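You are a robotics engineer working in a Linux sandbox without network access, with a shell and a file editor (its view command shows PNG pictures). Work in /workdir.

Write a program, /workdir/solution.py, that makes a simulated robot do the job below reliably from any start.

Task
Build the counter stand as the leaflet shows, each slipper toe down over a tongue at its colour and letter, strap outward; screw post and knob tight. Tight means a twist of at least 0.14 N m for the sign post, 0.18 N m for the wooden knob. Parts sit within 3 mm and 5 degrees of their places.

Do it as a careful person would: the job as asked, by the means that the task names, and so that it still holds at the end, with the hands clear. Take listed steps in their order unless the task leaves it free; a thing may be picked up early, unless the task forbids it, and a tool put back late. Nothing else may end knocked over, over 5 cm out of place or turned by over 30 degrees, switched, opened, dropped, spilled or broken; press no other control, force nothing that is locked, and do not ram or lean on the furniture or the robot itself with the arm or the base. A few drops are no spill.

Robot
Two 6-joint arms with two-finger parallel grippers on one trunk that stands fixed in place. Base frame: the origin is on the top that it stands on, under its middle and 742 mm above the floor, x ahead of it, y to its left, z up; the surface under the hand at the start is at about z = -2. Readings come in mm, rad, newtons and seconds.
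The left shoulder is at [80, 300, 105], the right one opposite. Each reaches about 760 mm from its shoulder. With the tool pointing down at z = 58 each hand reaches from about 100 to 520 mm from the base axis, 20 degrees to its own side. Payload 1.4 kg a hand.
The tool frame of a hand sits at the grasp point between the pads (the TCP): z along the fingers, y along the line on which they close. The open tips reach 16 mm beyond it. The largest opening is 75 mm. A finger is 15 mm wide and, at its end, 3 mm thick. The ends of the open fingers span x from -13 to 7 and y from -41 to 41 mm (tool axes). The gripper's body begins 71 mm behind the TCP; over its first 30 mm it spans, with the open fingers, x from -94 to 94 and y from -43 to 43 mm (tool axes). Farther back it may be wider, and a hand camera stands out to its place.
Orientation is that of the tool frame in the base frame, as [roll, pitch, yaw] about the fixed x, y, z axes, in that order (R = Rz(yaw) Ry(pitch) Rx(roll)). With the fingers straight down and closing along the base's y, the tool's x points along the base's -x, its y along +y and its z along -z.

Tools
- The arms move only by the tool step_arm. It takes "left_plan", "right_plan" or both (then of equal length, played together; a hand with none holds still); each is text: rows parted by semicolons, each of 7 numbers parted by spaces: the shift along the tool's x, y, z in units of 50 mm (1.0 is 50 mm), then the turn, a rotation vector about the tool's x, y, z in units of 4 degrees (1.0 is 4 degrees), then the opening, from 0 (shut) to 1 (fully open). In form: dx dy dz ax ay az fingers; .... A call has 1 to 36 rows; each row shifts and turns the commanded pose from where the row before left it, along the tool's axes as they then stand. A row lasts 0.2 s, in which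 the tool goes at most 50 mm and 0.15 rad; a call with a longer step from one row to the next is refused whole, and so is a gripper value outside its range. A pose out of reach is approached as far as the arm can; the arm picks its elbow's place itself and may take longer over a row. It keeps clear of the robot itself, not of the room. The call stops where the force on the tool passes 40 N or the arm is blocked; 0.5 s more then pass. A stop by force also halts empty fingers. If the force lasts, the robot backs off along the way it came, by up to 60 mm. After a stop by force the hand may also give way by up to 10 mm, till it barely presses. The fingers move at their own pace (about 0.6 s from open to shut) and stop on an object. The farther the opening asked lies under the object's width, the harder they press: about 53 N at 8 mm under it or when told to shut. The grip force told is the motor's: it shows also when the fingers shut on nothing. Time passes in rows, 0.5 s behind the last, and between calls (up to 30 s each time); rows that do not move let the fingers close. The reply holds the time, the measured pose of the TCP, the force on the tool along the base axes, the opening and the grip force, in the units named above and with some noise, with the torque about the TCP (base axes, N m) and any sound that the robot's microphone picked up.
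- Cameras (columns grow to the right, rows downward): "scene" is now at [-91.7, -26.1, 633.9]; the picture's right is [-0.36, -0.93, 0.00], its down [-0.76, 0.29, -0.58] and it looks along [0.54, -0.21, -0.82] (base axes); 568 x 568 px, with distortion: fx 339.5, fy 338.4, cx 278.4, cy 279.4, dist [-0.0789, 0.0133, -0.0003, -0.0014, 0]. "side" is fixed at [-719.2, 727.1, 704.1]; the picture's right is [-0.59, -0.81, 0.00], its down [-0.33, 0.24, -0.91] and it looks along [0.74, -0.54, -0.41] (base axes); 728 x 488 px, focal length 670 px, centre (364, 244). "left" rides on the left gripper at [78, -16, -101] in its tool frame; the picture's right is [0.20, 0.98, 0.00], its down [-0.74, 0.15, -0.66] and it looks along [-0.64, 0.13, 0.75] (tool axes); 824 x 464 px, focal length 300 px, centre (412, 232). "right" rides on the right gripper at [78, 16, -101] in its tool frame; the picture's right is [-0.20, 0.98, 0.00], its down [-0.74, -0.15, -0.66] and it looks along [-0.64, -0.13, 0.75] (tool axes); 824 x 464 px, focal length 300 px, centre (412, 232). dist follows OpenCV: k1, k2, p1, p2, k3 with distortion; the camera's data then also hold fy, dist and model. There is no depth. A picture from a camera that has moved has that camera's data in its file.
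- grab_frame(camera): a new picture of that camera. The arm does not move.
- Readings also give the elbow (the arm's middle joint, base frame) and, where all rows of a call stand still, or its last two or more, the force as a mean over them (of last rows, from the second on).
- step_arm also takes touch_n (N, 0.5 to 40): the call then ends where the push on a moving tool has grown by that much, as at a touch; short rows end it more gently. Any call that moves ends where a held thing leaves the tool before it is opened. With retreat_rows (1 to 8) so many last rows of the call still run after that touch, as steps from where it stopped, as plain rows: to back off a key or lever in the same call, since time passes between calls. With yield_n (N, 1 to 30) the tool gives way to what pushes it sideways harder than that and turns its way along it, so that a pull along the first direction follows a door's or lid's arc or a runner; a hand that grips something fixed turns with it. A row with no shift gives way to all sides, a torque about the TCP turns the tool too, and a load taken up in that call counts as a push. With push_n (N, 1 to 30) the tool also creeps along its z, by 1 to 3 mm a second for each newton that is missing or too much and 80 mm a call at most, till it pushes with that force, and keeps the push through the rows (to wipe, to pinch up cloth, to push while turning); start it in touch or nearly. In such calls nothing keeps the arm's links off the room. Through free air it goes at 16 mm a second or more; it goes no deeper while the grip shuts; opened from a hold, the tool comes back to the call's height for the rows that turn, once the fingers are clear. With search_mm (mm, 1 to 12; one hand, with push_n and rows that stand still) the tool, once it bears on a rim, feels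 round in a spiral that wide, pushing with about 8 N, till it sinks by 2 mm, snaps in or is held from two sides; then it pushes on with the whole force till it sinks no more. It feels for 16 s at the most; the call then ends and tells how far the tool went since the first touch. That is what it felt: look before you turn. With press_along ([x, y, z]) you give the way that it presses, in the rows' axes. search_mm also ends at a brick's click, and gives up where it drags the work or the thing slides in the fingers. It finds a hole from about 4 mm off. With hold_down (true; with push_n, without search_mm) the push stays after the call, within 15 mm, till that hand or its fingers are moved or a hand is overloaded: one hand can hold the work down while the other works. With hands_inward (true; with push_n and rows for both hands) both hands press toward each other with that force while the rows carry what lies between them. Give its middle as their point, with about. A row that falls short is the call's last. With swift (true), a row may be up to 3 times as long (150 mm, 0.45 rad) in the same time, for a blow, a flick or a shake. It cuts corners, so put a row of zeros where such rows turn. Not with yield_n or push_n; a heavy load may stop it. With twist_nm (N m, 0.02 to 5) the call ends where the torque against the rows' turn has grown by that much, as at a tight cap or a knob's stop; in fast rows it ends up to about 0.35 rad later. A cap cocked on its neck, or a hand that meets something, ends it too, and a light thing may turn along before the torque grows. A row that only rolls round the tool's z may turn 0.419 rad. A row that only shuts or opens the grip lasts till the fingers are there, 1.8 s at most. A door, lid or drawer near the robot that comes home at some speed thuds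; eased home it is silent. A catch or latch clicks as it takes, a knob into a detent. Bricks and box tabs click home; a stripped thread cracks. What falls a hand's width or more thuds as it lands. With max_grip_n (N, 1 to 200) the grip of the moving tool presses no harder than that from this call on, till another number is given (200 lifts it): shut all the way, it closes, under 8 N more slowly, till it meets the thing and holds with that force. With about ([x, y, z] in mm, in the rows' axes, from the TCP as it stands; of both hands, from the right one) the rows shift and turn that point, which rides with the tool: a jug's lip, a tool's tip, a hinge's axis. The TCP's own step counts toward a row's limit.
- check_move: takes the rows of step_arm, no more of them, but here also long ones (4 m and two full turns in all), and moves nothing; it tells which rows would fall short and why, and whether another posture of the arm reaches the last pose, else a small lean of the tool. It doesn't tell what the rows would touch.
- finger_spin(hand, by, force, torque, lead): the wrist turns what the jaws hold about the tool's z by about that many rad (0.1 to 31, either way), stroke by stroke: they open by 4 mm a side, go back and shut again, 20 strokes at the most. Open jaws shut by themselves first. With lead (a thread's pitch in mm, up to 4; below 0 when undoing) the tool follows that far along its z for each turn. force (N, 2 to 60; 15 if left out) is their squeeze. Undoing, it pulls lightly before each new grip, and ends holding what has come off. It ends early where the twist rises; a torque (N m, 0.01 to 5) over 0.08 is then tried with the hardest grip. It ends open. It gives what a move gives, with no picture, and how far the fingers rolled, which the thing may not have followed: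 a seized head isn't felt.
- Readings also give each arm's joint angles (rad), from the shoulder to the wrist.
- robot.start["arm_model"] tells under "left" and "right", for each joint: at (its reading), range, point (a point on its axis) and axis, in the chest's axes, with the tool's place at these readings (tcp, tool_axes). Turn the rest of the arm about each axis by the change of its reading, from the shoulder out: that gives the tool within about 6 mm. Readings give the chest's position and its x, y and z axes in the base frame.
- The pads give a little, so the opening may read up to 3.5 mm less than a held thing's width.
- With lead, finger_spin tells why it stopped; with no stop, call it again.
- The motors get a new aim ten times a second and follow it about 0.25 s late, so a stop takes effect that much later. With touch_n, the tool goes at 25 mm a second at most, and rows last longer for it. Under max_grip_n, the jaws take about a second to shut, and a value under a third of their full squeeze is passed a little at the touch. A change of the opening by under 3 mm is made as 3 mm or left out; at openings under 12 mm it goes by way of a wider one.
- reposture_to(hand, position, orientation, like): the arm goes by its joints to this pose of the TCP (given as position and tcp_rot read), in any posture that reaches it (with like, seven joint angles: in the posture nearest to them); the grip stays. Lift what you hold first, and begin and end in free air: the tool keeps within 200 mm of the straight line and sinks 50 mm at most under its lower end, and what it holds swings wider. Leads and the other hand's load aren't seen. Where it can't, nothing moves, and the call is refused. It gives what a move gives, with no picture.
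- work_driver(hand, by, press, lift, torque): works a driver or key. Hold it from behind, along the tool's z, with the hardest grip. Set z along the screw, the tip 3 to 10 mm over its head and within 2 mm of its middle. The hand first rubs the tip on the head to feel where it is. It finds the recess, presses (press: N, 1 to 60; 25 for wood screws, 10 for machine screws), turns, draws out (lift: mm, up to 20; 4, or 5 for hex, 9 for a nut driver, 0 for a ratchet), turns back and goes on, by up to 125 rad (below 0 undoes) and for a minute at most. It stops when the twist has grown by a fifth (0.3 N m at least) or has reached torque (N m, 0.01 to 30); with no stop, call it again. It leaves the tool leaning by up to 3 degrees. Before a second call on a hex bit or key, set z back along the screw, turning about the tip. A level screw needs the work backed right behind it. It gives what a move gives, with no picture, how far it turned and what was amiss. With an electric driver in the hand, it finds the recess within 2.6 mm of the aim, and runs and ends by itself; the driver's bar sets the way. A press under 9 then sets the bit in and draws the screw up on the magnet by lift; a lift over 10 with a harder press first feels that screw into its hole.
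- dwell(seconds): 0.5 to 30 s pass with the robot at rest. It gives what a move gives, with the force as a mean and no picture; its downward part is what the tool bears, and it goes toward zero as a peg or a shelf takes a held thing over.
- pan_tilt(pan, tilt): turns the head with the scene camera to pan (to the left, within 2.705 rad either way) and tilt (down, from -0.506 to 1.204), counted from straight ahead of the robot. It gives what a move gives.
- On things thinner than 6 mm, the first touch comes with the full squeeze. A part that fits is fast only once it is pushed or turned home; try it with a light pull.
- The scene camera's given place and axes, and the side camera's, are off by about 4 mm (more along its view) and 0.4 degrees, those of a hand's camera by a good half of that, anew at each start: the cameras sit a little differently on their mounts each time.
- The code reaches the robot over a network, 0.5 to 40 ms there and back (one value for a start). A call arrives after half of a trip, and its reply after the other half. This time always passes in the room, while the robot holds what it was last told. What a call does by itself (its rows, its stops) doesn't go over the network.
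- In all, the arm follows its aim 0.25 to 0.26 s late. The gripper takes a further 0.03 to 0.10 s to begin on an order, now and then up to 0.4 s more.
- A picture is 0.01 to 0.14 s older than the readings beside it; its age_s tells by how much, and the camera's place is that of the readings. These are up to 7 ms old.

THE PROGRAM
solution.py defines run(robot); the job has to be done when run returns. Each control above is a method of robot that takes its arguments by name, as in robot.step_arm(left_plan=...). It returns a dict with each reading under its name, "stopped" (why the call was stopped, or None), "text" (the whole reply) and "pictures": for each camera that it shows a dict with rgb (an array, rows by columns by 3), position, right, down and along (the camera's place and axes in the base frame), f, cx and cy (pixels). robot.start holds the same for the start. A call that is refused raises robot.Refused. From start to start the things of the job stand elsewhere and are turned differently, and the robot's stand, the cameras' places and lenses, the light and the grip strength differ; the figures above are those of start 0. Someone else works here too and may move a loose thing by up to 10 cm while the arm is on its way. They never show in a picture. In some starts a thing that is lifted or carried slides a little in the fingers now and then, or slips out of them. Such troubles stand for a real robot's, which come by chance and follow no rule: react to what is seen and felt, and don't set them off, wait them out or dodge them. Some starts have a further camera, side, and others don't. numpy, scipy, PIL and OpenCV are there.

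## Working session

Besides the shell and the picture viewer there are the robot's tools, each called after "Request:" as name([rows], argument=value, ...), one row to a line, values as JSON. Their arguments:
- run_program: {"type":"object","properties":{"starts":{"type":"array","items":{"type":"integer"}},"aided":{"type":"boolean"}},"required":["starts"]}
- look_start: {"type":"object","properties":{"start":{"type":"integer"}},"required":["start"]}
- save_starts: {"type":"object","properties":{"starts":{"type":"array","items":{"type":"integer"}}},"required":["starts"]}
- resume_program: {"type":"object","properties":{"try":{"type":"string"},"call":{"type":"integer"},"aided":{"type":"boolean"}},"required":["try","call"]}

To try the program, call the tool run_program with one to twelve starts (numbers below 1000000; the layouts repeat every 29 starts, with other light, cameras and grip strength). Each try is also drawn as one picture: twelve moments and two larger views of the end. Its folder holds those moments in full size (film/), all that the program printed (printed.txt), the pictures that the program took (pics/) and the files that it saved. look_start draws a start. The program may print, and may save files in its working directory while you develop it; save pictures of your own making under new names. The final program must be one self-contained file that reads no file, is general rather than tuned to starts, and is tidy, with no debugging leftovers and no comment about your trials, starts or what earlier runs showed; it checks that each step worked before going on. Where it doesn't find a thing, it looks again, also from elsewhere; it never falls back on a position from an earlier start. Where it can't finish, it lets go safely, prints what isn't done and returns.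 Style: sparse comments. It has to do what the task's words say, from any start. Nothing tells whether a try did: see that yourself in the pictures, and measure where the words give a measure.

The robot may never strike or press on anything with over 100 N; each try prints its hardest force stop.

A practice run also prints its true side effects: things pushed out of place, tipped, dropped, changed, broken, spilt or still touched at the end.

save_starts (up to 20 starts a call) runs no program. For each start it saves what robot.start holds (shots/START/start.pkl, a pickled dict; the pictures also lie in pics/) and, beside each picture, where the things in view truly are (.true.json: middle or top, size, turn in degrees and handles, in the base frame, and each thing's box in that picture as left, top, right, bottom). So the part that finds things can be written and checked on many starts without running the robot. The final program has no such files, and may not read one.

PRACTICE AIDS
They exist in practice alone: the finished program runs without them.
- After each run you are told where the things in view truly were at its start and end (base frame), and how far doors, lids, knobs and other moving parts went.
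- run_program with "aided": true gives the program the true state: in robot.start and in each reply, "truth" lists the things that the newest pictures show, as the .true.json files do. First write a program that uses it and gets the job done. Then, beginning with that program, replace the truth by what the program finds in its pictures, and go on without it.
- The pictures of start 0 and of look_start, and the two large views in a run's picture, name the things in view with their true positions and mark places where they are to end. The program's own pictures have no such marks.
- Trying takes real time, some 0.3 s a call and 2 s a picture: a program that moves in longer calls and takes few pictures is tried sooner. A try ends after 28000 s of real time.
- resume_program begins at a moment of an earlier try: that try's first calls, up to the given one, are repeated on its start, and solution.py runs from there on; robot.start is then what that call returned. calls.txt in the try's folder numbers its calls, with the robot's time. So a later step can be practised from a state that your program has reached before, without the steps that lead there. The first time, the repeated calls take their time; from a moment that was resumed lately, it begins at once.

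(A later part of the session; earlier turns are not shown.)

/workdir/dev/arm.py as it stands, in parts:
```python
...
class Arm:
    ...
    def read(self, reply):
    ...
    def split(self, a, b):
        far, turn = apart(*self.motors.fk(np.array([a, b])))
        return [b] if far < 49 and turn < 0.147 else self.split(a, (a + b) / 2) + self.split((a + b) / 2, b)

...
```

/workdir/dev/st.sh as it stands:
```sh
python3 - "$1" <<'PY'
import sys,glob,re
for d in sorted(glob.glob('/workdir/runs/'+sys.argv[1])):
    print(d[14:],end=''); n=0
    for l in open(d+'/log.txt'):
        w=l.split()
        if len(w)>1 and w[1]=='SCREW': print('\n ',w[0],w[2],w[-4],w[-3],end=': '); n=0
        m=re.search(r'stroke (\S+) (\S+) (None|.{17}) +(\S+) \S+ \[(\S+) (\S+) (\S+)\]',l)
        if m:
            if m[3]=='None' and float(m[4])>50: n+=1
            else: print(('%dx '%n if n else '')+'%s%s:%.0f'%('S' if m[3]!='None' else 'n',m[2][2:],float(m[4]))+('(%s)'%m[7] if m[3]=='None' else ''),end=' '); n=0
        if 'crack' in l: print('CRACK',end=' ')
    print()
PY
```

```bash
cd /workdir/dev; sh st.sh '043*' | tr -d '\n' | sed 's/043_start/\n/g'; echo; grep TROUBLE ../runs/043*/log.txt | sed 's,../runs/043_start,,; s,/log.txt,,' | cut -c1-100; cat > fin3.py <<'EOF'
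import sys,re,glob
for d in sorted(glob.glob('/workdir/runs/'+sys.argv[1])):
    A=open(d+'/log.txt').read(); L=A.split(' END')[-1]; out=[]
    for k in range(6):
        a=re.search(r'slipper %d \[(\S+) (\S+)'%k,L); b=re.search(r'tongue %d \[(\S+) (\S+).*tilt (\d+)'%k,L); s=1 if k%2 else -1
        out.append(('%3.0f'%(float(a[2])*s)+('u' if float(a[1])<91 else ' ') if a else '  ? ')+('%4.1f t%s'%(float(b[2])*s,b[3]) if b else '   ?   '))
    F=A.split('setting the slippers straight',1)[-1]
    print(d[23:].ljust(4),' |'.join(out),' retakes',F.count('RETAKE'),'nudges',F.count('NUDGE'))
EOF
python3 fin3.py '043*'
```

```text
100  1296.4 left -36.00 -168.00: 10x S17:5 S28:14 S28:3 S19:0   1628.0 left -48.00 -162.00: 18x S21:24 S32:2 S32:0 S23:1 
101  1193.9 right -66.00 -204.00: 9x S17:68 S28:19 S28:1 S19:1   1579.7 right -78.00 -198.00: 17x S21:72 S32:5 S32:0 S23:0 
102  1196.1 left 36.00 -72.00: 12x S17:24 S28:16 S28:3 S19:2   1584.6 left 42.00 -78.00: 17x S21:13 S32:5 S32:1 S23:1 
106  1315.0 left -54.00 -180.00: 11x S17:25 S28:11 S28:1 S19:1   1721.9 left -60.00 -180.00: 17x S21:78 S32:2 S32:0 S23:1 
107  1259.6 right -84.00 -198.00: 5x S17:57 n28:29(0.04) n28:29(0.02) n19:30(0.10) 5x S17:65 S28:14 S28:0 S19:-0   1652.1 left -180.00 -276.00: 22x S21:4 S32:3 S32:0 S23:0 
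109  1167.2 left -66.00 -198.00: 10x S17:114 S28:9 S28:1 S19:1   1555.9 right 24.00 -96.00: 17x S21:69 S32:4 S32:0 S23:0 
112  1184.5 left -54.00 -180.00: 10x S17:52 S28:12 S28:1 S19:-0   1567.3 left -54.00 -174.00: 17x S21:64 S32:4 S32:0 S23:1 
90  1153.2 right -186.00 -312.00: 10x S17:68 S28:12 S28:0 S19:0   1508.9 right -192.00 -306.00: 18x S21:73 S32:4 S32:0 S23:0 
94  1188.8 right -36.00 -132.00: 14x S17:23 S28:11 S28:1 S19:1   1684.5 right -24.00 -144.00: 17x S21:12 S32:5 S32:0 S23:7 
98  1294.5 right -6.00 -132.00: 10x S17:61 S28:10 S28:1 S19:1   1658.6 right -12.00 -126.00: 18x S21:67 S32:3 S32:0 S23:1 
102: 339.6 TROUBLE the right arm was stopped on its way
107:2070.7 TROUBLE no clear way for the right arm
107:2127.0 TROUBLE no clear way for the right arm
107:2186.5 TROUBLE no clear way for the right arm
107:2265.6 TROUBLE no clear way for the right arm
107:2330.3 TROUBLE no clear way for the right arm
107:2361.3 TROUBLE no clear way for the right arm
100   -4 -0.3 t3 |  2 -0.4 t3 |  4  1.0 t3 |  0  0.3 t3 | -2 -0.2 t3 | -6 -0.5 t3  retakes 2 nudges 0
101    6 -0.2 t3 | -2 -0.7 t3 | -3 -1.5 t3 | -2  0.5 t3 | -6 -0.8 t3 |  0 -0.4 t3  retakes 0 nudges 3
102   -1 -0.5 t3 |  1  0.2 t3 | -4 -1.3 t3 | -0  2.5 t4 | 11  2.3 t5 |  1  0.9 t3  retakes 1 nudges 1
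106   -4  0.3 t3 | -2 -1.4 t3 | -2  0.8 t3 |  1 -0.3 t3 |  3  1.0 t3 | -1 -1.7 t3  retakes 1 nudges 1
107    6  0.7 t3 | -0  0.1 t3 | -2  0.7 t3 |  9  1.5 t4 | -7  0.7 t3 | 12  2.7 t5  retakes 1 nudges 5
109   -8 -1.2 t3 |  3  0.9 t3 |  9  1.7 t4 | -3 -0.8 t3 | -3 -0.9 t3 | -5 -1.1 t3  retakes 1 nudges 1
112    0  0.9 t3 | -2 -0.6 t3 |  4 -0.0 t3 |  4 -1.0 t3 | -1  0.1 t3 | -3 -0.8 t3  retakes 0 nudges 0
90     0 -0.5 t3 | -1 -0.1 t3 | -2  0.0 t3 |  6 -0.5 t3 |  7  0.6 t3 |  7 -0.0 t3  retakes 1 nudges 8
94    -8  0.3 t3 | -4 -0.3 t3 | -0 -0.4 t3 | -0 -0.3 t2 | -3 -0.5 t3 | -1 -0.2 t3  retakes 3 nudges 4
98    -9 -0.0 t3 |  7  0.8 t3 |  7  0.8 t3 | -1 -1.0 t3 |  0  0.1 t3 | -2 -0.8 t3  retakes 3 nudges 8
```

```bash
cd /workdir/dev && cat > jog.py <<'EOF'
import sys,re,glob,collections
for d in sorted(glob.glob('/workdir/runs/'+sys.argv[1])):
    last={}; tot=collections.OrderedDict(); step='post'; ev=None
    for l in open(d+'/log.txt'):
        w=l.split()
        if len(w)<2: continue
        if w[1]=='CHECKPOINT' and len(w)>4: step=w[4]
        if w[1]=='REST' and 'true' in w and len(w)>w.index('true')+1: last[int(w[2])]=float(w[w.index('true')+1])
        if w[1] in ('seat','swung','thread','stroke','sign','SCREW'): ev=w[1]+('T' if w[1]=='stroke' and w[4]!='None' else w[2] if w[1]=='sign' else '')
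        if w[1]=='JOG':
            for k,v in enumerate(w[2:8]):
                if v!='.' and abs(int(v)-last.setdefault(k,int(v)))>1.6:
                    tot[step[0]+':'+ev]=tot.get(step[0]+':'+ev,0)+abs(int(v)-last[k]); last[k]=int(v)
    print(d[23:],' '.join('%s=%.0f'%x for x in tot.items()))
EOF
python3 jog.py '043*'
```

```text
100 p:stroke=2 s:signoff=2 k:stroke=20 k:strokeT=5
101 p:seat=2 k:stroke=22
102 p:seat=5 p:stroke=8 k:stroke=6 k:strokeT=9
106 p:seat=2 p:stroke=11 k:stroke=7 k:strokeT=8
107 p:seat=35 p:stroke=5 p:strokeT=2 k:seat=12 k:stroke=11
109 p:seat=34 s:signoff=2 k:stroke=10 k:strokeT=2
112 p:seat=12 k:stroke=8
90 p:swung=2 p:stroke=4 p:strokeT=6 s:signdown=2 k:seat=2 k:swung=2 k:stroke=24
94 p:stroke=19 s:seat=2 k:seat=2 k:swung=10 k:stroke=2 k:strokeT=2
98 p:seat=49 p:swung=2 p:SCREW=2 p:stroke=6 k:stroke=9
```

```bash
cd /workdir/dev; ls; wc -l geo.py kin.py plan.py vis.py models.py parts.py see.py arm.py scout.py carry.py job.py; cat build.sh
```

```text
arm.py
build.sh
carry.py
cp.py
devtools.py
e.py
ed.py
f1.py
f2.py
f3.py
f4.py
f5.py
f6.py
f7.py
fall.sh
fin.py
fin2.py
fin3.py
geo.py
job.py
job_nudge.bak
job_regrasp.bak
jog.py
kin.py
lay.py
lg.sh
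lib.py
mkcp.py
models.py
mont.py
old
p1.py
p2.py
p3.py
p4.py
parts.py
plan.py
q.py
q2.py
s1.py
s2.py
s3.py
s4.py
scout.py
see.py
st.sh
t10.py
t12.py
t13.py
t14.py
t15.py
t16.py
t17.py
t18.py
t19.py
t20.py
t21.py
tboot.py
tjog.py
tlib.py
ttrue.py
vis.py
    97 geo.py
    70 kin.py
   159 plan.py
   164 vis.py
   126 models.py
   229 parts.py
    96 see.py
   593 arm.py
   266 scout.py
   433 carry.py
   542 job.py
  2775 total
cd /workdir/dev; for f in geo kin plan vis models parts see arm scout carry job; do [ -f $f.py ] && { cat $f.py; echo; echo; }; done > ../solution.py; cat devtools.py ttrue.py "$@" >> ../solution.py; echo "run = safe(run)" >> ../solution.py; python3 -m py_compile ../solution.py
```

```bash
cd /workdir/dev; cat job.py
```

```text
# The leaflet's steps.

class Job(Carrier):
    def __init__(self, rig):
        super().__init__(rig)
        self.tongues, self.slippers = {}, {}

    def stand(self, k=0, r=0.0, z=0.0, turn=0.0):
        return self.rig.cal.base() @ pose(rz((60 * k + turn) * DEG), polar(60 * k * DEG) * r + z * UP)

    def hover(self, thing, goals, lo, hi, target=None):
        """Hold the thing over one of the goals with both cameras on it; lo and hi bound the part of it that matters."""
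        for attempt in range(4):
            goal, way = self.bring(thing, goals)
            arm, backdrops = thing.hand, len(self.rig.backdrops)
            low = goal.T @ inv(thing.grip)
            q = arm.chain.ik(np.array([shifted(low, goal.rise * UP), low, backed(low, way, 50)]))[0]
            self.travel(arm, q[0])
            self.watch(arm, at(thing.place, corners(lo, hi)), [thing.name, target and target.name], q)
            if target:
                self.rig.loosen(target, np.multiply(target.play[0], [0.6, 0.6, 0.1, 0.6, 0.4, 0.4]), target.play[1])
            self.check_held(thing, beside=target)
            if attempt < 2 and len(self.rig.backdrops) > backdrops:
                continue
            if self.place_costs(arm, thing, inv(thing.grip)[None], np.array([thing.width]), [goal], 2)[0][0, 0] < 20:
                return goal, way
        raise Trouble("the %s keeps shifting in the fingers" % thing.name)

    def move(self, thing, poses, pace):
        thing.hand.trace([T @ inv(thing.grip) for T in poses], pace)

    def mount(self, thing, T):
        """Measure where a part has come to rest on the stand."""
        thing.T, thing.mounted, thing.lost = T, True, False
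        self.rig.loosen(thing, *thing.play)
        if not self.rig.observe(self.rig.arms, thing)[0] and not self.measure(thing, *thing.play):
            thing.mounted, thing.lost, thing.home = False, True, None
            raise Trouble("the %s did not stay in its place" % thing.name)
        note("MOUNTED", thing.name, untwist(inv(T) @ thing.T) * [1, 1, 1, 57, 57, 57])

    def set_tongue(self, k):
        goals = [self.goal(self.stand(k, SLOT_R, -17, turn), 38) for turn in (90, -90)]
        rack = self.rig.things["rack"]
        if k not in self.tongues or self.tongues[k] in rack.seats:
            self.tongues[k] = min(rack.seats, key=lambda tongue: self.pick_costs(tongue, goals)[0].min())
        if not self.tongues[k].mounted:
            self.insert(self.tongues[k], goals)
        self.rig.free_slots.remove(k)

    def insert(self, tongue, goals):
        goal, way = self.hover(tongue, goals, [-18, 0, -18], [18, 0, 50])
        arm, tongue.home = tongue.hand, shifted(goal.T, -5 * UP)
        for attempt in range(10):
            mouth = shifted(goal.T, 17 * UP)
            self.move(tongue, [shifted(mouth, 9 * UP)], 5)
            arm.learn()
            self.check_held(tongue, STEADY)
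            self.slot_in(tongue, shifted(goal.T, 17 * UP), attempt)
            note("slot", attempt, offset(tongue, mouth))
            if offset(tongue, mouth)[2] < -6:
                self.move(tongue, [shifted(mouth, -22 * UP)], 3)
                if offset(tongue, mouth)[2] < -13:
                    break
        else:
            raise Trouble("the %s does not go into its slot" % tongue.name)
        self.release(tongue, way)
        self.mount(tongue, shifted(goal.T, -5 * UP))

    def feel(self, thing, way, sides, attempt, within):
        """Lead the thing by way(side, size), a list of poses with the force to bear at each, as far as there is room."""
        arm = thing.hand
        space = arm.space(hand_balls(arm.gap))

        def fits(stages):
            q, room = arm.chain.ik(np.array([T for T, _ in stages]) @ inv(thing.grip))
            return room.min() > 0 and space.clearance(q, 10).min() > 4

        for size in (1, 0.6, 0.25, 0):
            options = [way(side, size) for side in sides if not size or fits(way(side, size))]
            if options:
                poses, forces = zip(*options[attempt % len(options)])
                note("feel", size, len(options))
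                self.move(thing, [shifted(poses[0], 4 * UP)], 7)
                trim = arm.settle(poses[0] @ inv(thing.grip), within, thing.grip[:3, 3], 4)
                return arm.trace([T @ inv(thing.grip) for T in poses[1:]], 2.2, forces[1:], thing.grip[:3, 3], trim)

    def slot_in(self, tongue, mouth, attempt):
        """Drag one corner across the slot till it drops in, slide it to the slot's end and set the tongue upright."""
        def way(side, size):
            u, v = side
            corner = pose(p=[18 * u, 2 * v, 0])
            return [(mouth @ pose(p=[x * u, y * v, z]) @ corner @ pose(ry(tilt * u * size * DEG) @ rx(-lean * v * size * DEG)) @ inv(corner),
                     mouth[:3, :3] @ np.multiply(force, [u * size, v * size, -1]))
                    for x, y, z, tilt, lean, *force in ((-5, -2.3, 4, 8, 10, 0, 0, 0), (-5, -2.3, 0, 8, 10, 0, 0, 0), (-5, -2.3, -1, 8, 10, 0, 0, 1),
                                                        (-4, 0, -2, 8, 8, 0, 2, 1), (0, 0, -4, 8, 0, 2, 0.5, 1), (0, 0, -5, 0, 0, 1.5, 0, 1.5),
                                                        (0, 0, -11, 0, 0, 0, 0, 1.5))]

        self.feel(tongue, way, ((1, 1), (-1, -1), (1, -1), (-1, 1)), attempt, 2)

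    def set_slipper(self, k):
        colour, foot = PLACES[k]
        if k not in self.slippers:
            pair = [t for t in self.rig.things.values() if isinstance(t, Slipper) and t.colour == colour]
            for slipper, side in zip(sorted(pair, key=lambda t: t.rightness), "LR"):
                self.slippers[PLACES.index((colour, side))] = slipper
                slipper.rightness = 99 if side == "R" else -99
                slipper.wear(side)
        if not self.slippers[k].mounted:
            self.hang(self.slippers[k], k)
        for _ in range(3):
            if abs(self.askew(k)) < 5 or not self.straighten(k):
                break

    def hanging(self, k, height, sideways=0.0, outward=0.0):
        """The axes of a slipper over tongue k, at its toe, when it leans toward its little toe and outward."""
        lean = rx(sideways * DEG * (1 if PLACES[k][1] == "R" else -1)) @ ry(outward * DEG)
        return self.stand(k, SLOT_R, height) @ pose(lean @ axes([1, 0, 0], -UP))

    def hang(self, slipper, k):
        tongue = self.tongues[k]
        goals = [self.goal(self.hanging(k, early) @ pose(p=[0, -82, -20]), 114 - early, early / 10) for early in (0, 15, 30, 45, 57)]
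        goal, way = self.hover(slipper, goals, [-25, 20, 10], [25, 125, 25], tongue)
        arm = slipper.hand
        if slipper.width > 30 and arm.gap < 0.8 * slipper.width:
            arm.grip(5.5)

        def over(height, gap, *lean):
            tip = at(tongue.T, [0, 0, 122]) - self.stand(k, SLOT_R, 100)[:3, 3]
            toe = shifted(self.hanging(k, height, *lean), tip * np.clip(height / 70, 0, 1))
            return toe @ pose(p=-at(slipper.strain, [0, 82, gap]))

        slipper.home = self.poised(k)
        for attempt in range(5):
            self.move(slipper, [over(110, 25)], 4)
            arm.learn()
            self.check_held(slipper, STEADY, tongue)
            self.move(slipper, [over(103, 25 + attempt), over(91, 25 + attempt), over(83, 18.5 - attempt), over(58, 19.5)], 2.5)
            miss = offset(slipper, over(58, 19.5))
            note("threading", miss, arm.force)
            self.check_held(slipper, STEADY, tongue)
            miss = at(inv(over(58, 19.5)), at(slipper.place, [0, 57, 20])) - [0, 57, 20]
            note("threaded", miss)
            if miss[1] > -8 and abs(miss[2]) < 7:
                break
            arm.line(shifted(arm.T, (50 + miss[1]) * UP), 5)
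        else:
            raise Trouble("the %s does not go over its tongue" % slipper.name)
        self.move(slipper, [over((172 - goal.rise) / 2, 20)], 4)
        self.poise(slipper, k, way, 112 - goal.rise)

    def poised(self, k, height=0.0, share=1.0, sideways=0.0):
        """Balanced on its toe and leaning lightly on the tongue, a slipper does not tip sideways."""
        return self.hanging(k, height, sideways - 0.7, 4.2 * share) @ pose(p=[0, -82, -18.5])

    def poise(self, slipper, k, way, height, sideways=0.0):
        ends = np.array([self.poised(k, height, share, sideways) for share in (1, 0.7, 0.4, 0)])
        costs = price(slipper.hand, slipper, ends @ inv(slipper.grip), np.full(len(ends), slipper.width), 0, 2)[0]
        end = ends[np.argmax(np.r_[np.isfinite(costs[:-1]), True])]
        self.move(slipper, [shifted(end, 4 * UP), end], 3)
        note("lowered", slipper.width, slipper.hand.gap, lie(self, k, slipper.place))
        self.release(slipper, way)
        self.mount(slipper, self.poised(k))
        note("REST", k, lie(self, k, slipper.T), " true", truek(self, k))

    def askew(self, k):
        """How far the slipper has tipped toward its little toe."""
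        return at(inv(self.poised(k)) @ self.slippers[k].T, [0, 0, 15])[0] * (1 if PLACES[k][1] == "R" else -1)

    def straighten(self, k):
        """Take the slipper by its heel and poise it anew; tells whether a hand can get there."""
        slipper, askew = self.slippers[k], self.askew(k)
        heel = (slipper.grasps[:, 1, 3] < -10) & (slipper.costs < 1)
        grasps, widths = slipper.grasps[heel], slipper.widths[heel]
        choice = self.regrasp(slipper, [slipper.T, self.poised(k, 4), self.poised(k, -2)], grasps, widths, 2.0 * (widths < 30))
        if choice:
            arm, g, (way, *_, back) = choice
            note("RETAKE", arm.name, widths[g], askew)
            self.mount(slipper, slipper.T)
            if self.close_on(arm, slipper.T @ grasps[g], way, widths[g], slipper):
                self.attach(slipper, arm, widths[g], slipper.T)
                self.check_held(slipper)
                self.poise(slipper, k, back, -2, -0.5 * np.sign(askew))
        return bool(choice)

    def nudge(self, k):
        """Push the heel most of the way back with the tips of the shut fingers; the tongue goes along with it."""
        rig, slipper, askew, n, best = self.rig, self.slippers[k], self.askew(k), 6000, (np.inf,)
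        toe, turn = pose(p=[0, 82, 0]), (np.clip(askew, -3, 4) - askew) / 82 * (1 if slipper.foot == "R" else -1)
        goal = slipper.T @ toe @ pose(rz(turn)) @ inv(toe)
        now, end = at(slipper.T, slipper.heel), at(goal, slipper.heel)
        side = goal[:3, 0] * np.sign((now - end) @ goal[:3, 0])
        W = np.tile(np.eye(4), (4, n, 1, 1))
        W[..., :3, :3] = R = Rot.from_euler("ZYZ", rig.rng.uniform([0, 80, 0], [360, 180, 360], (n, 3)) * DEG).as_matrix()
        fingers, advances = hand_balls(0, 1.5)[len(PALM_BALLS):], np.arange(36, 18, -1.5)
        tool = end + rig.rng.uniform(12, 19, (n, 1)) * UP - R @ [-2, 0, 11]
        P = (fingers[:, :3] @ np.swapaxes(R, 1, 2) + tool[:, None])[:, None] + np.outer(advances, side)[:, None]
        touching = np.min([solid_distance(s, P) - fingers[:, 3] for s in slipper.solids(goal)[:2]], 0).min(2) < 0
        first = touching.argmax(1)
        for S, shift in zip(W, (now - end + 4 * side + 22 * UP, now - end + 4 * side, 0, 12 * side + 22 * UP)):
            S[:, :3, 3] = tool + np.outer(advances[first], side) + shift
        for arm in rig.arms:
            q, room = arm.chain.ik(W)
            i = np.flatnonzero((room.min(0) > 0.03) & (first > 0))
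            if len(i):
                clear = arm.space(hand_balls(0, 14), alone=True).clearance(q[:, i].reshape(-1, 6), 25).reshape(4, -1)
                clear[2] = arm.space(hand_balls(0, 14), [slipper.name], True).clearance(q[2, i], 25)
                cost = np.where(clear.min(0) > 8, (10 / np.maximum(clear - 5, 1)).sum(0) + 0.2 / (room.min(0)[i] + 0.03) + R[i, 2, 2], np.inf)
                best = min(best, (cost.min(), i[cost.argmin()], arm), key=lambda option: option[0])
        if np.isinf(best[0]):
            return False
        W, arm = W[:, best[1]], best[2]
        note("NUDGE", k, arm.name, best[0], W[0, :3, 2], now - end)
        arm.grip(20)
        self.travel(arm, arm.chain.ik(W[0])[0])
        rig.sight_base(arm.look())
        arm.trace(W[:3], 3)
        arm.trace([shifted(W[2], 9 * side), W[3]], 2.5)
        slipper.T = goal
        return True

    def find_lean(self, k):
        slipper = self.slippers[k]
        for view in self.views_of(slipper, 3, 170):
            fits = [self.rig.fit(slipper, view, self.poised(k, -2, 1.5, lean), variance(*slipper.play), 8) for lean in (-8, 0, 10)]
            fit = max(fits, key=lambda fit: fit.met)
            note("lean?", k, fit.met, fit.share, lie(self, k, fit.T), " true", truek(self, k))
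            if fit.met > 60 and fit.share > 0.75:
                slipper.T = fit.T
                return
        self.mount(slipper, slipper.T)

    def straighten_all(self):
        """Work on the post jogs the base, and a slipper that tips sideways tilts its tongue in the slot."""
        places = range(6)
        for k in places:
            if not self.slippers[k].mounted:
                self.hang(self.slippers[k], k)
        for _ in range(3):
            for k in places:
                self.find_lean(k)
            moved = [k for k in range(6) if abs(self.askew(k)) > 7.5 and (self.straighten(k) or self.nudge(k))]
            places = sorted({(k + step) % 6 for k in moved for step in (-1, 0, 1)})

    def regrasp(self, thing, stages, grasps, widths, costs):
        """Bring up the hand best suited to lead a mounted thing through the stages; gives it, its grasp and its ways."""
        prices = np.array([[price(arm, thing, T @ grasps, widths, 0) for T in stages] for arm in self.rig.arms])
        total = prices[:, :, 0].sum(1) + costs
        k, g = np.unravel_index(total.argmin(), total.shape)
        if np.isinf(total[k, g]):
            return None
        arm, ways = self.rig.arms[k], prices[k, :, 1, g]
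        arm.opening = opening(widths[g])
        self.approach(arm, stages[0] @ grasps[g], ways[0])
        return arm, g, ways

    def seat(self, thing, goal, top, depth, target=None):
        """Tip the hole in the thing's underside onto the pin that ends top above the goal, then set the thing upright."""
        def way(side, size):
            tip, D = shifted(goal.T, top * UP + polar(2.4 * attempt) * np.clip(0.5 * (attempt - 1), 0, 2.2)), rz(side * DEG)
            size = size * (1 if target else 0.35)
            return [(tip @ pose(D @ ry(tilt * size * DEG) @ D.T, D @ [x * size, 0, z]), tip[:3, :3] @ D @ [-pull * size, 0, -push])
                    for x, z, tilt, pull, push in ((1.5, 3, 8, 0, 0), (1.5, -1, 8, 0, 0), (1.5, -2, 8, 0, 0.5), (0, -2, 8, 1.3, 0.5),
                                                   (0, -3, 0, 0.6, 1), (0, -6, 0, 0, 0.5))]

        for attempt in range(12):
            self.move(thing, [shifted(goal.T, (top + 8) * UP)], 4)
            thing.hand.learn()
            self.check_held(thing, STEADY, target)
            self.feel(thing, way, (0, 180, 90, 270), attempt, 0.8)
            note("seat", attempt, offset(thing, goal.T) - top * UP, thing.hand.force)
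            if offset(thing, goal.T)[2] < top - depth + 0.5:
                self.check_held(thing, STEADY, target)
                note("seated?", offset(thing, goal.T) - top * UP)
                if offset(thing, goal.T)[2] < top - depth and np.hypot(*offset(thing, goal.T)[:2]) < 1.2 * depth:
                    return
        raise Trouble("the %s does not go onto its pin" % thing.name)

    def arc(self, arm, thing, A, G, gap, widest=True):
        """The widest or the nearest range of turns about the axis of A through which the arm can carry the grasp G."""
        angles = np.arange(-360, 361, 6) * DEG
        turns = np.tile(np.eye(4), (len(angles), 1, 1))
        turns[:, :3, :3] = spin(2, angles)
        q, room = arm.chain.ik(A @ turns @ G)
        ok = room > (0.12 if widest else 0.03)
        if ok.any():
            ok[ok] = arm.space(hand_balls(gap, 9), [thing.name], True).clearance(q[ok], 14) > (12 if widest else 9)
        runs, count = ndimage.label(ok)
        spans = [angles[runs == k + 1] for k in range(count)]
        span = max(spans, key=lambda a: len(a) if widest else -np.abs(a).min(), default=[0.0])
        return span[-1], span[0]

    def swing(self, arm, A, G, to, pace=0.135, **options):
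        """Carry the grasp round the axis of A to that angle; tells why it stopped, and the angle reached."""
        def angle():
            return arm.turned + wrap(heading((inv(A) @ arm.T @ inv(G))[:3, 0]) - arm.turned)

        start = angle()
        stop = arm.through([A @ pose(rz(start + (to - start) * s)) @ G for s in eased(abs(to - start), pace, 5 if options else 2)], **options)
        arm.turned = (start + to) / 2
        arm.turned = angle()
        return stop, arm.turned

    def make_room(self, arm, A, G, hi, lo):
        self.give_way(arm, arm.chain.ik(np.array([A @ pose(rz(a)) @ G for a in np.linspace(hi, lo, 12)]))[0], 30)

    def goals(self, thing):
        if isinstance(thing, Sign):
            return [self.goal(self.stand(z=192, turn=a), 76, 0 if a % 180 == 0 else 1.5) for a in range(0, 360, 30)]
        z = 6 if isinstance(thing, Post) else 248
        return [self.goal(self.stand(z=z, turn=a), 22, twist=70 * DEG) for a in range(0, 360, 15)]

    def start_thread(self, thing, depth, target=None):
        """Set the thing on its threaded pin, which enters it by depth, and turn it till it holds."""
        goal, way = self.hover(thing, self.goals(thing), [-13, -13, -110 if target else -20], [13, 13, 28 if target else 60], target)
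        arm = thing.hand
        for _ in range(4):
            self.seat(thing, goal, depth, 0.55 * depth, target)
            A, G = shifted(goal.T, -2 * UP), inv(thing.grip)
            lo = max(self.arc(arm, thing, shifted(goal.T, z * UP), G, thing.width + 12, False)[1] for z in (0, 8))
            self.make_room(arm, A, G, 0, lo)
            arm.turned, thing.mounted = 0, True
            self.swing(arm, A, G, lo, 0.1)
            before = offset(thing, goal.T)[2]
            note("swung")
            arm.line(shifted(arm.T, 6.5 * UP), 2)
            thing.mounted = offset(thing, goal.T)[2] - before < 3
            note("thread", lo / DEG, before, offset(thing, goal.T)[2] - before, arm.force)
            if thing.mounted:
                arm.anchor()
                arm.let_go()
                arm.jaws(thing.width + 18)
                thing.T = shifted(goal.T, -0.5 * UP)
                self.rig.cal.shake_base(1)
                self.swing(arm, goal.T, G, 0)
                return self.withdraw(arm, way)
            self.swing(arm, shifted(goal.T, (depth + 4) * UP), G, 0, 0.1)
        raise Trouble("the thread of the %s does not catch" % thing.name)

    def wrench(self, thing, A, height):
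        """The arm and grasp with the longest stroke round the thing, that stroke, and the angle and way to come in at.
        A deep grasp is preferred, since it bears more torque."""
        options, width = [], thing.widths[0]
        for arm, depth, (G, _, _) in product(self.rig.arms, (9, 4), fan([0, 0, height], [0, 1, 0], -UP, thing.swings, width)):
            G = G @ pose(p=depth * UP)
            hi, lo = self.arc(arm, thing, A, G, width + 18)
            angles = np.linspace(hi, lo, 9)
            cost, ways = price(arm, thing, np.array([A @ pose(rz(a)) @ G for a in angles]), np.full(9, width + 8), 0)
            options.append((cost.min() / 20 + (lo - hi) * (0.55 + depth / 20), arm, G, hi, lo, angles[cost.argmin()], ways[cost.argmin()]))
        best = min(options, key=lambda option: option[0])
        if best[0] > -20 * DEG:
            raise Trouble("no room to turn the %s" % thing.name)
        return best[1:]

    def screw(self, thing, home, height, torque):
        """Run the thing down in quick strokes, tighten it slowly, and try whether it then stands the torque."""
        rig, gap = self.rig, thing.widths[0] + 18
        start = at(inv(self.stand()), thing.T[:3, 3])[2]
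        arm, G, hi, lo, entry, way = self.wrench(thing, self.stand(z=home + 1), height)
        note("SCREW", arm.name, G[:3, 2], G[2, 0], hi / DEG, lo / DEG, entry / DEG, start)
        A = self.stand(z=start)
        self.make_room(arm, A, G, hi, lo)
        arm.opening, arm.turned = gap, entry
        self.approach(arm, A @ pose(rz(entry)) @ G, way)
        rig.loosen(thing, *thing.play)
        rig.observe([arm], thing)
        arm.line(self.stand(z=start) @ pose(rz(entry)) @ G, 10)

        def stroke(length, pace, limit):
            self.swing(arm, A, G, hi)
            arm.learn()
            arm.grip(200, 2)
            if abs(arm.gap - thing.widths[0]) > 6:
                raise Trouble("the fingers miss the %s" % thing.name)
            stop, reached = self.swing(arm, A, G, max(hi - length, lo), pace, twist_nm=limit)
            note("stroke", turns, limit, stop and stop[:17], (hi - reached) / DEG, arm.gap, arm.torque, arm.force)
            arm.jaws(gap)
            return "torque" in (stop or ""), hi - reached

        turns, tight = 0.0, False
        while not tight and turns < 10:
            A = self.stand(z=max(home, start - 1.25 * turns))
            stopped, angle = stroke(np.pi, 0.135, torque + 0.03)
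            turns += max(angle, 1) / (2 * np.pi)
            if stopped:
                for limit in (torque + 0.14, torque + 0.14, torque + 0.05):
                    stopped, angle = stroke(30 * DEG, 0.03, limit)
                tight = stopped and angle < 12 * DEG
        self.swing(arm, A, G, entry)
        self.withdraw(arm, way)
        rig.cal.shake_base(2)
        self.mount(thing, self.stand(z=home))
        if not tight or at(inv(self.stand()), thing.T[:3, 3])[2] > home + 2.5:
            raise Trouble("the %s does not get tight" % thing.name)

    def thread_sign(self, sign, post):
        goal, way = self.hover(sign, self.goals(sign), [-40, -10, -110], [40, 10, 50], post)
        sign.home = shifted(goal.T, -2 * UP)
        self.seat(sign, goal, 59, 3.5, post)
        for _ in range(8):
            z = offset(sign, goal.T)[2]
            note("sign down", offset(sign, goal.T), sign.hand.force)
            if z < 2:
                break
            rocking = [goal.T @ pose(rot(polar(a) * 1.5 * DEG * (a < 6)), max(z - 3.5 * a, -2) * UP) for a in np.arange(1, 5) * np.pi / 2]
            self.move(sign, rocking, 3)
        self.release(sign, way)
        self.mount(sign, shifted(goal.T, -2 * UP))

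    def skew(self, sign):
        return wrap(2 * heading((inv(self.stand()) @ sign.T)[:3, 0])) / 2

    def align_sign(self, sign):
        """Turn the sign to a degree short of its place, since tightening the knob takes it along a little."""
        rig, slack = self.rig, 0.0
        for _ in range(8):
            off = self.skew(sign) - DEG
            note("sign off", off / DEG, slack / DEG)
            if abs(off) < 1.5 * DEG:
                return
            off += np.sign(off) * slack
            for share in (1, 0.5, 0.25):
                stages = [sign.T @ pose(rz(-off * share * s)) for s in (0, 0.5, 1)]
                choice = self.regrasp(sign, stages, sign.grasps, sign.widths, np.where(sign.widths > 30, np.inf, sign.costs))
                if choice:
                    break
            else:
                break
            arm, g, (way, _, back) = choice
            rig.observe([arm], sign)
            A, G = sign.T, sign.grasps[g]
            if self.close_on(arm, A @ G, way, 20, sign):
                arm.turned = 0
                sign.T = A @ pose(rz(self.swing(arm, A, G, -off * share, 0.06)[1]))
                arm.jaws(opening(20))
                self.withdraw(arm, back)
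            self.mount(sign, sign.T)
            slack = np.clip(abs(off * share) - apart(A, sign.T)[1], 0, 4 * DEG)
        raise Trouble("the sign is not square to its place")

    def move_aside(self, thing):
        for _ in range(4):
            if thing.hand:
                self.put_down(thing, self.goals(thing))
            self.make_sure(thing)
            if self.prospect(thing, thing.T, [thing.costs] * 2) < MAKESHIFT + 5:
                return
            self.take(thing, self.goals(thing))

    def clear_way(self):
        """Move the sign and the knob now if the slippers on the stand would keep the hands from them."""
        for thing in (self.rig.things[name] for name in ("sign", "knob")):
            self.attempt(self.move_aside, (thing,))
            if thing.hand:
                self.put_down(thing)

    def set_post(self):
        post = self.rig.things["post"]
        if not post.mounted:
            self.start_thread(post, 6)
        self.screw(post, 0, 174, 0.14)

    def set_sign(self):
        sign = self.rig.things["sign"]
        if not sign.mounted:
            self.thread_sign(sign, self.rig.things["post"])
        self.align_sign(sign)

    def set_knob(self):
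        knob, sign = self.rig.things["knob"], self.rig.things["sign"]
        if not knob.mounted:
            self.start_thread(knob, 3, sign)
        for _ in range(3):
            self.screw(knob, 240, 21, 0.18)
            self.mount(sign, sign.T)
            if abs(self.skew(sign)) < 3.2 * DEG:
                return
            self.align_sign(sign)
        raise Trouble("the sign turns with the knob")

    def steps(self):
        yield "looking over the table", self.survey, ()
        for k in sorted(range(6), key=lambda k: -self.stand(k, SLOT_R)[0, 3]):
            yield "the tongue at %s %s" % PLACES[k], self.set_tongue, (k,)
        yield "making room round the stand", self.clear_way, ()
        for k in sorted(range(6), key=lambda k: ((k // 2 + 1) % 3, -self.stand(k, SLOT_R)[0, 3])):
            yield "the slipper at %s %s" % PLACES[k], self.set_slipper, (k,)
        yield "the post", self.set_post, ()
        yield "the sign", self.set_sign, ()
        yield "the knob", self.set_knob, ()
        yield "setting the slippers straight", self.straighten_all, ()

    def recover(self):
        """Free the hands, and see where a part that has left them has got to."""
        for arm in self.rig.arms:
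            if arm.held and arm.held.mounted:
                arm.let_go()
            self.get_clear(arm)
        for thing in self.loose():
            if thing.lost and thing.source is not None:
                last, source, thing.source = thing.T, thing.source, None
                if thing.home is not None and np.hypot(*(last - thing.home)[:2, 3]) < 15:
                    with suppress(Trouble):
                        self.mount(thing, thing.home)
                elif np.hypot(*(last - source)[:2, 3]) < 15 and not thing.fallen:
                    thing.T, thing.lost = source, False
                    thing.lost = not self.measure(thing, [2, 2, 1, 1.5, 1.5, 3])
                if thing.lost:
                    thing.fallen = True
                    thing.T = pose(p=[*at(last, thing.middle)[:2], self.level(thing, last[:3, 3]) + 20]) @ pose(thing.rests[-1][:3, :3]) @ pose(p=-thing.middle)

    def attempt(self, step, arguments):
        for k in range(6):
            try:
                if k:
                    self.recover()
                for arm in self.rig.arms:
                    if k in (2, 4) and arm.held:
                        self.put_down(arm.held)
                return step(*arguments)
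            except (Trouble, self.rig.robot.Refused) as trouble:
                note("TROUBLE", trouble)
                reason = str(trouble)
        return reason

    def clear_hands(self):
        with suppress(Trouble, self.rig.robot.Refused):
            self.recover()
        for arm in sorted(self.rig.arms, key=lambda arm: not arm.held):
            with suppress(Trouble, self.rig.robot.Refused):
                if arm.held:
                    self.put_down(arm.held)
                arm.park()


def run(robot):
    job, reason = Job(Rig(robot)), None
    for name, step, arguments in job.steps():
        reason = reason or job.attempt(step, arguments)
        if reason:
            print("Not done:", name)
    job.clear_hands()
    print("Stopped: " + reason if reason else "The stand is built.")
```

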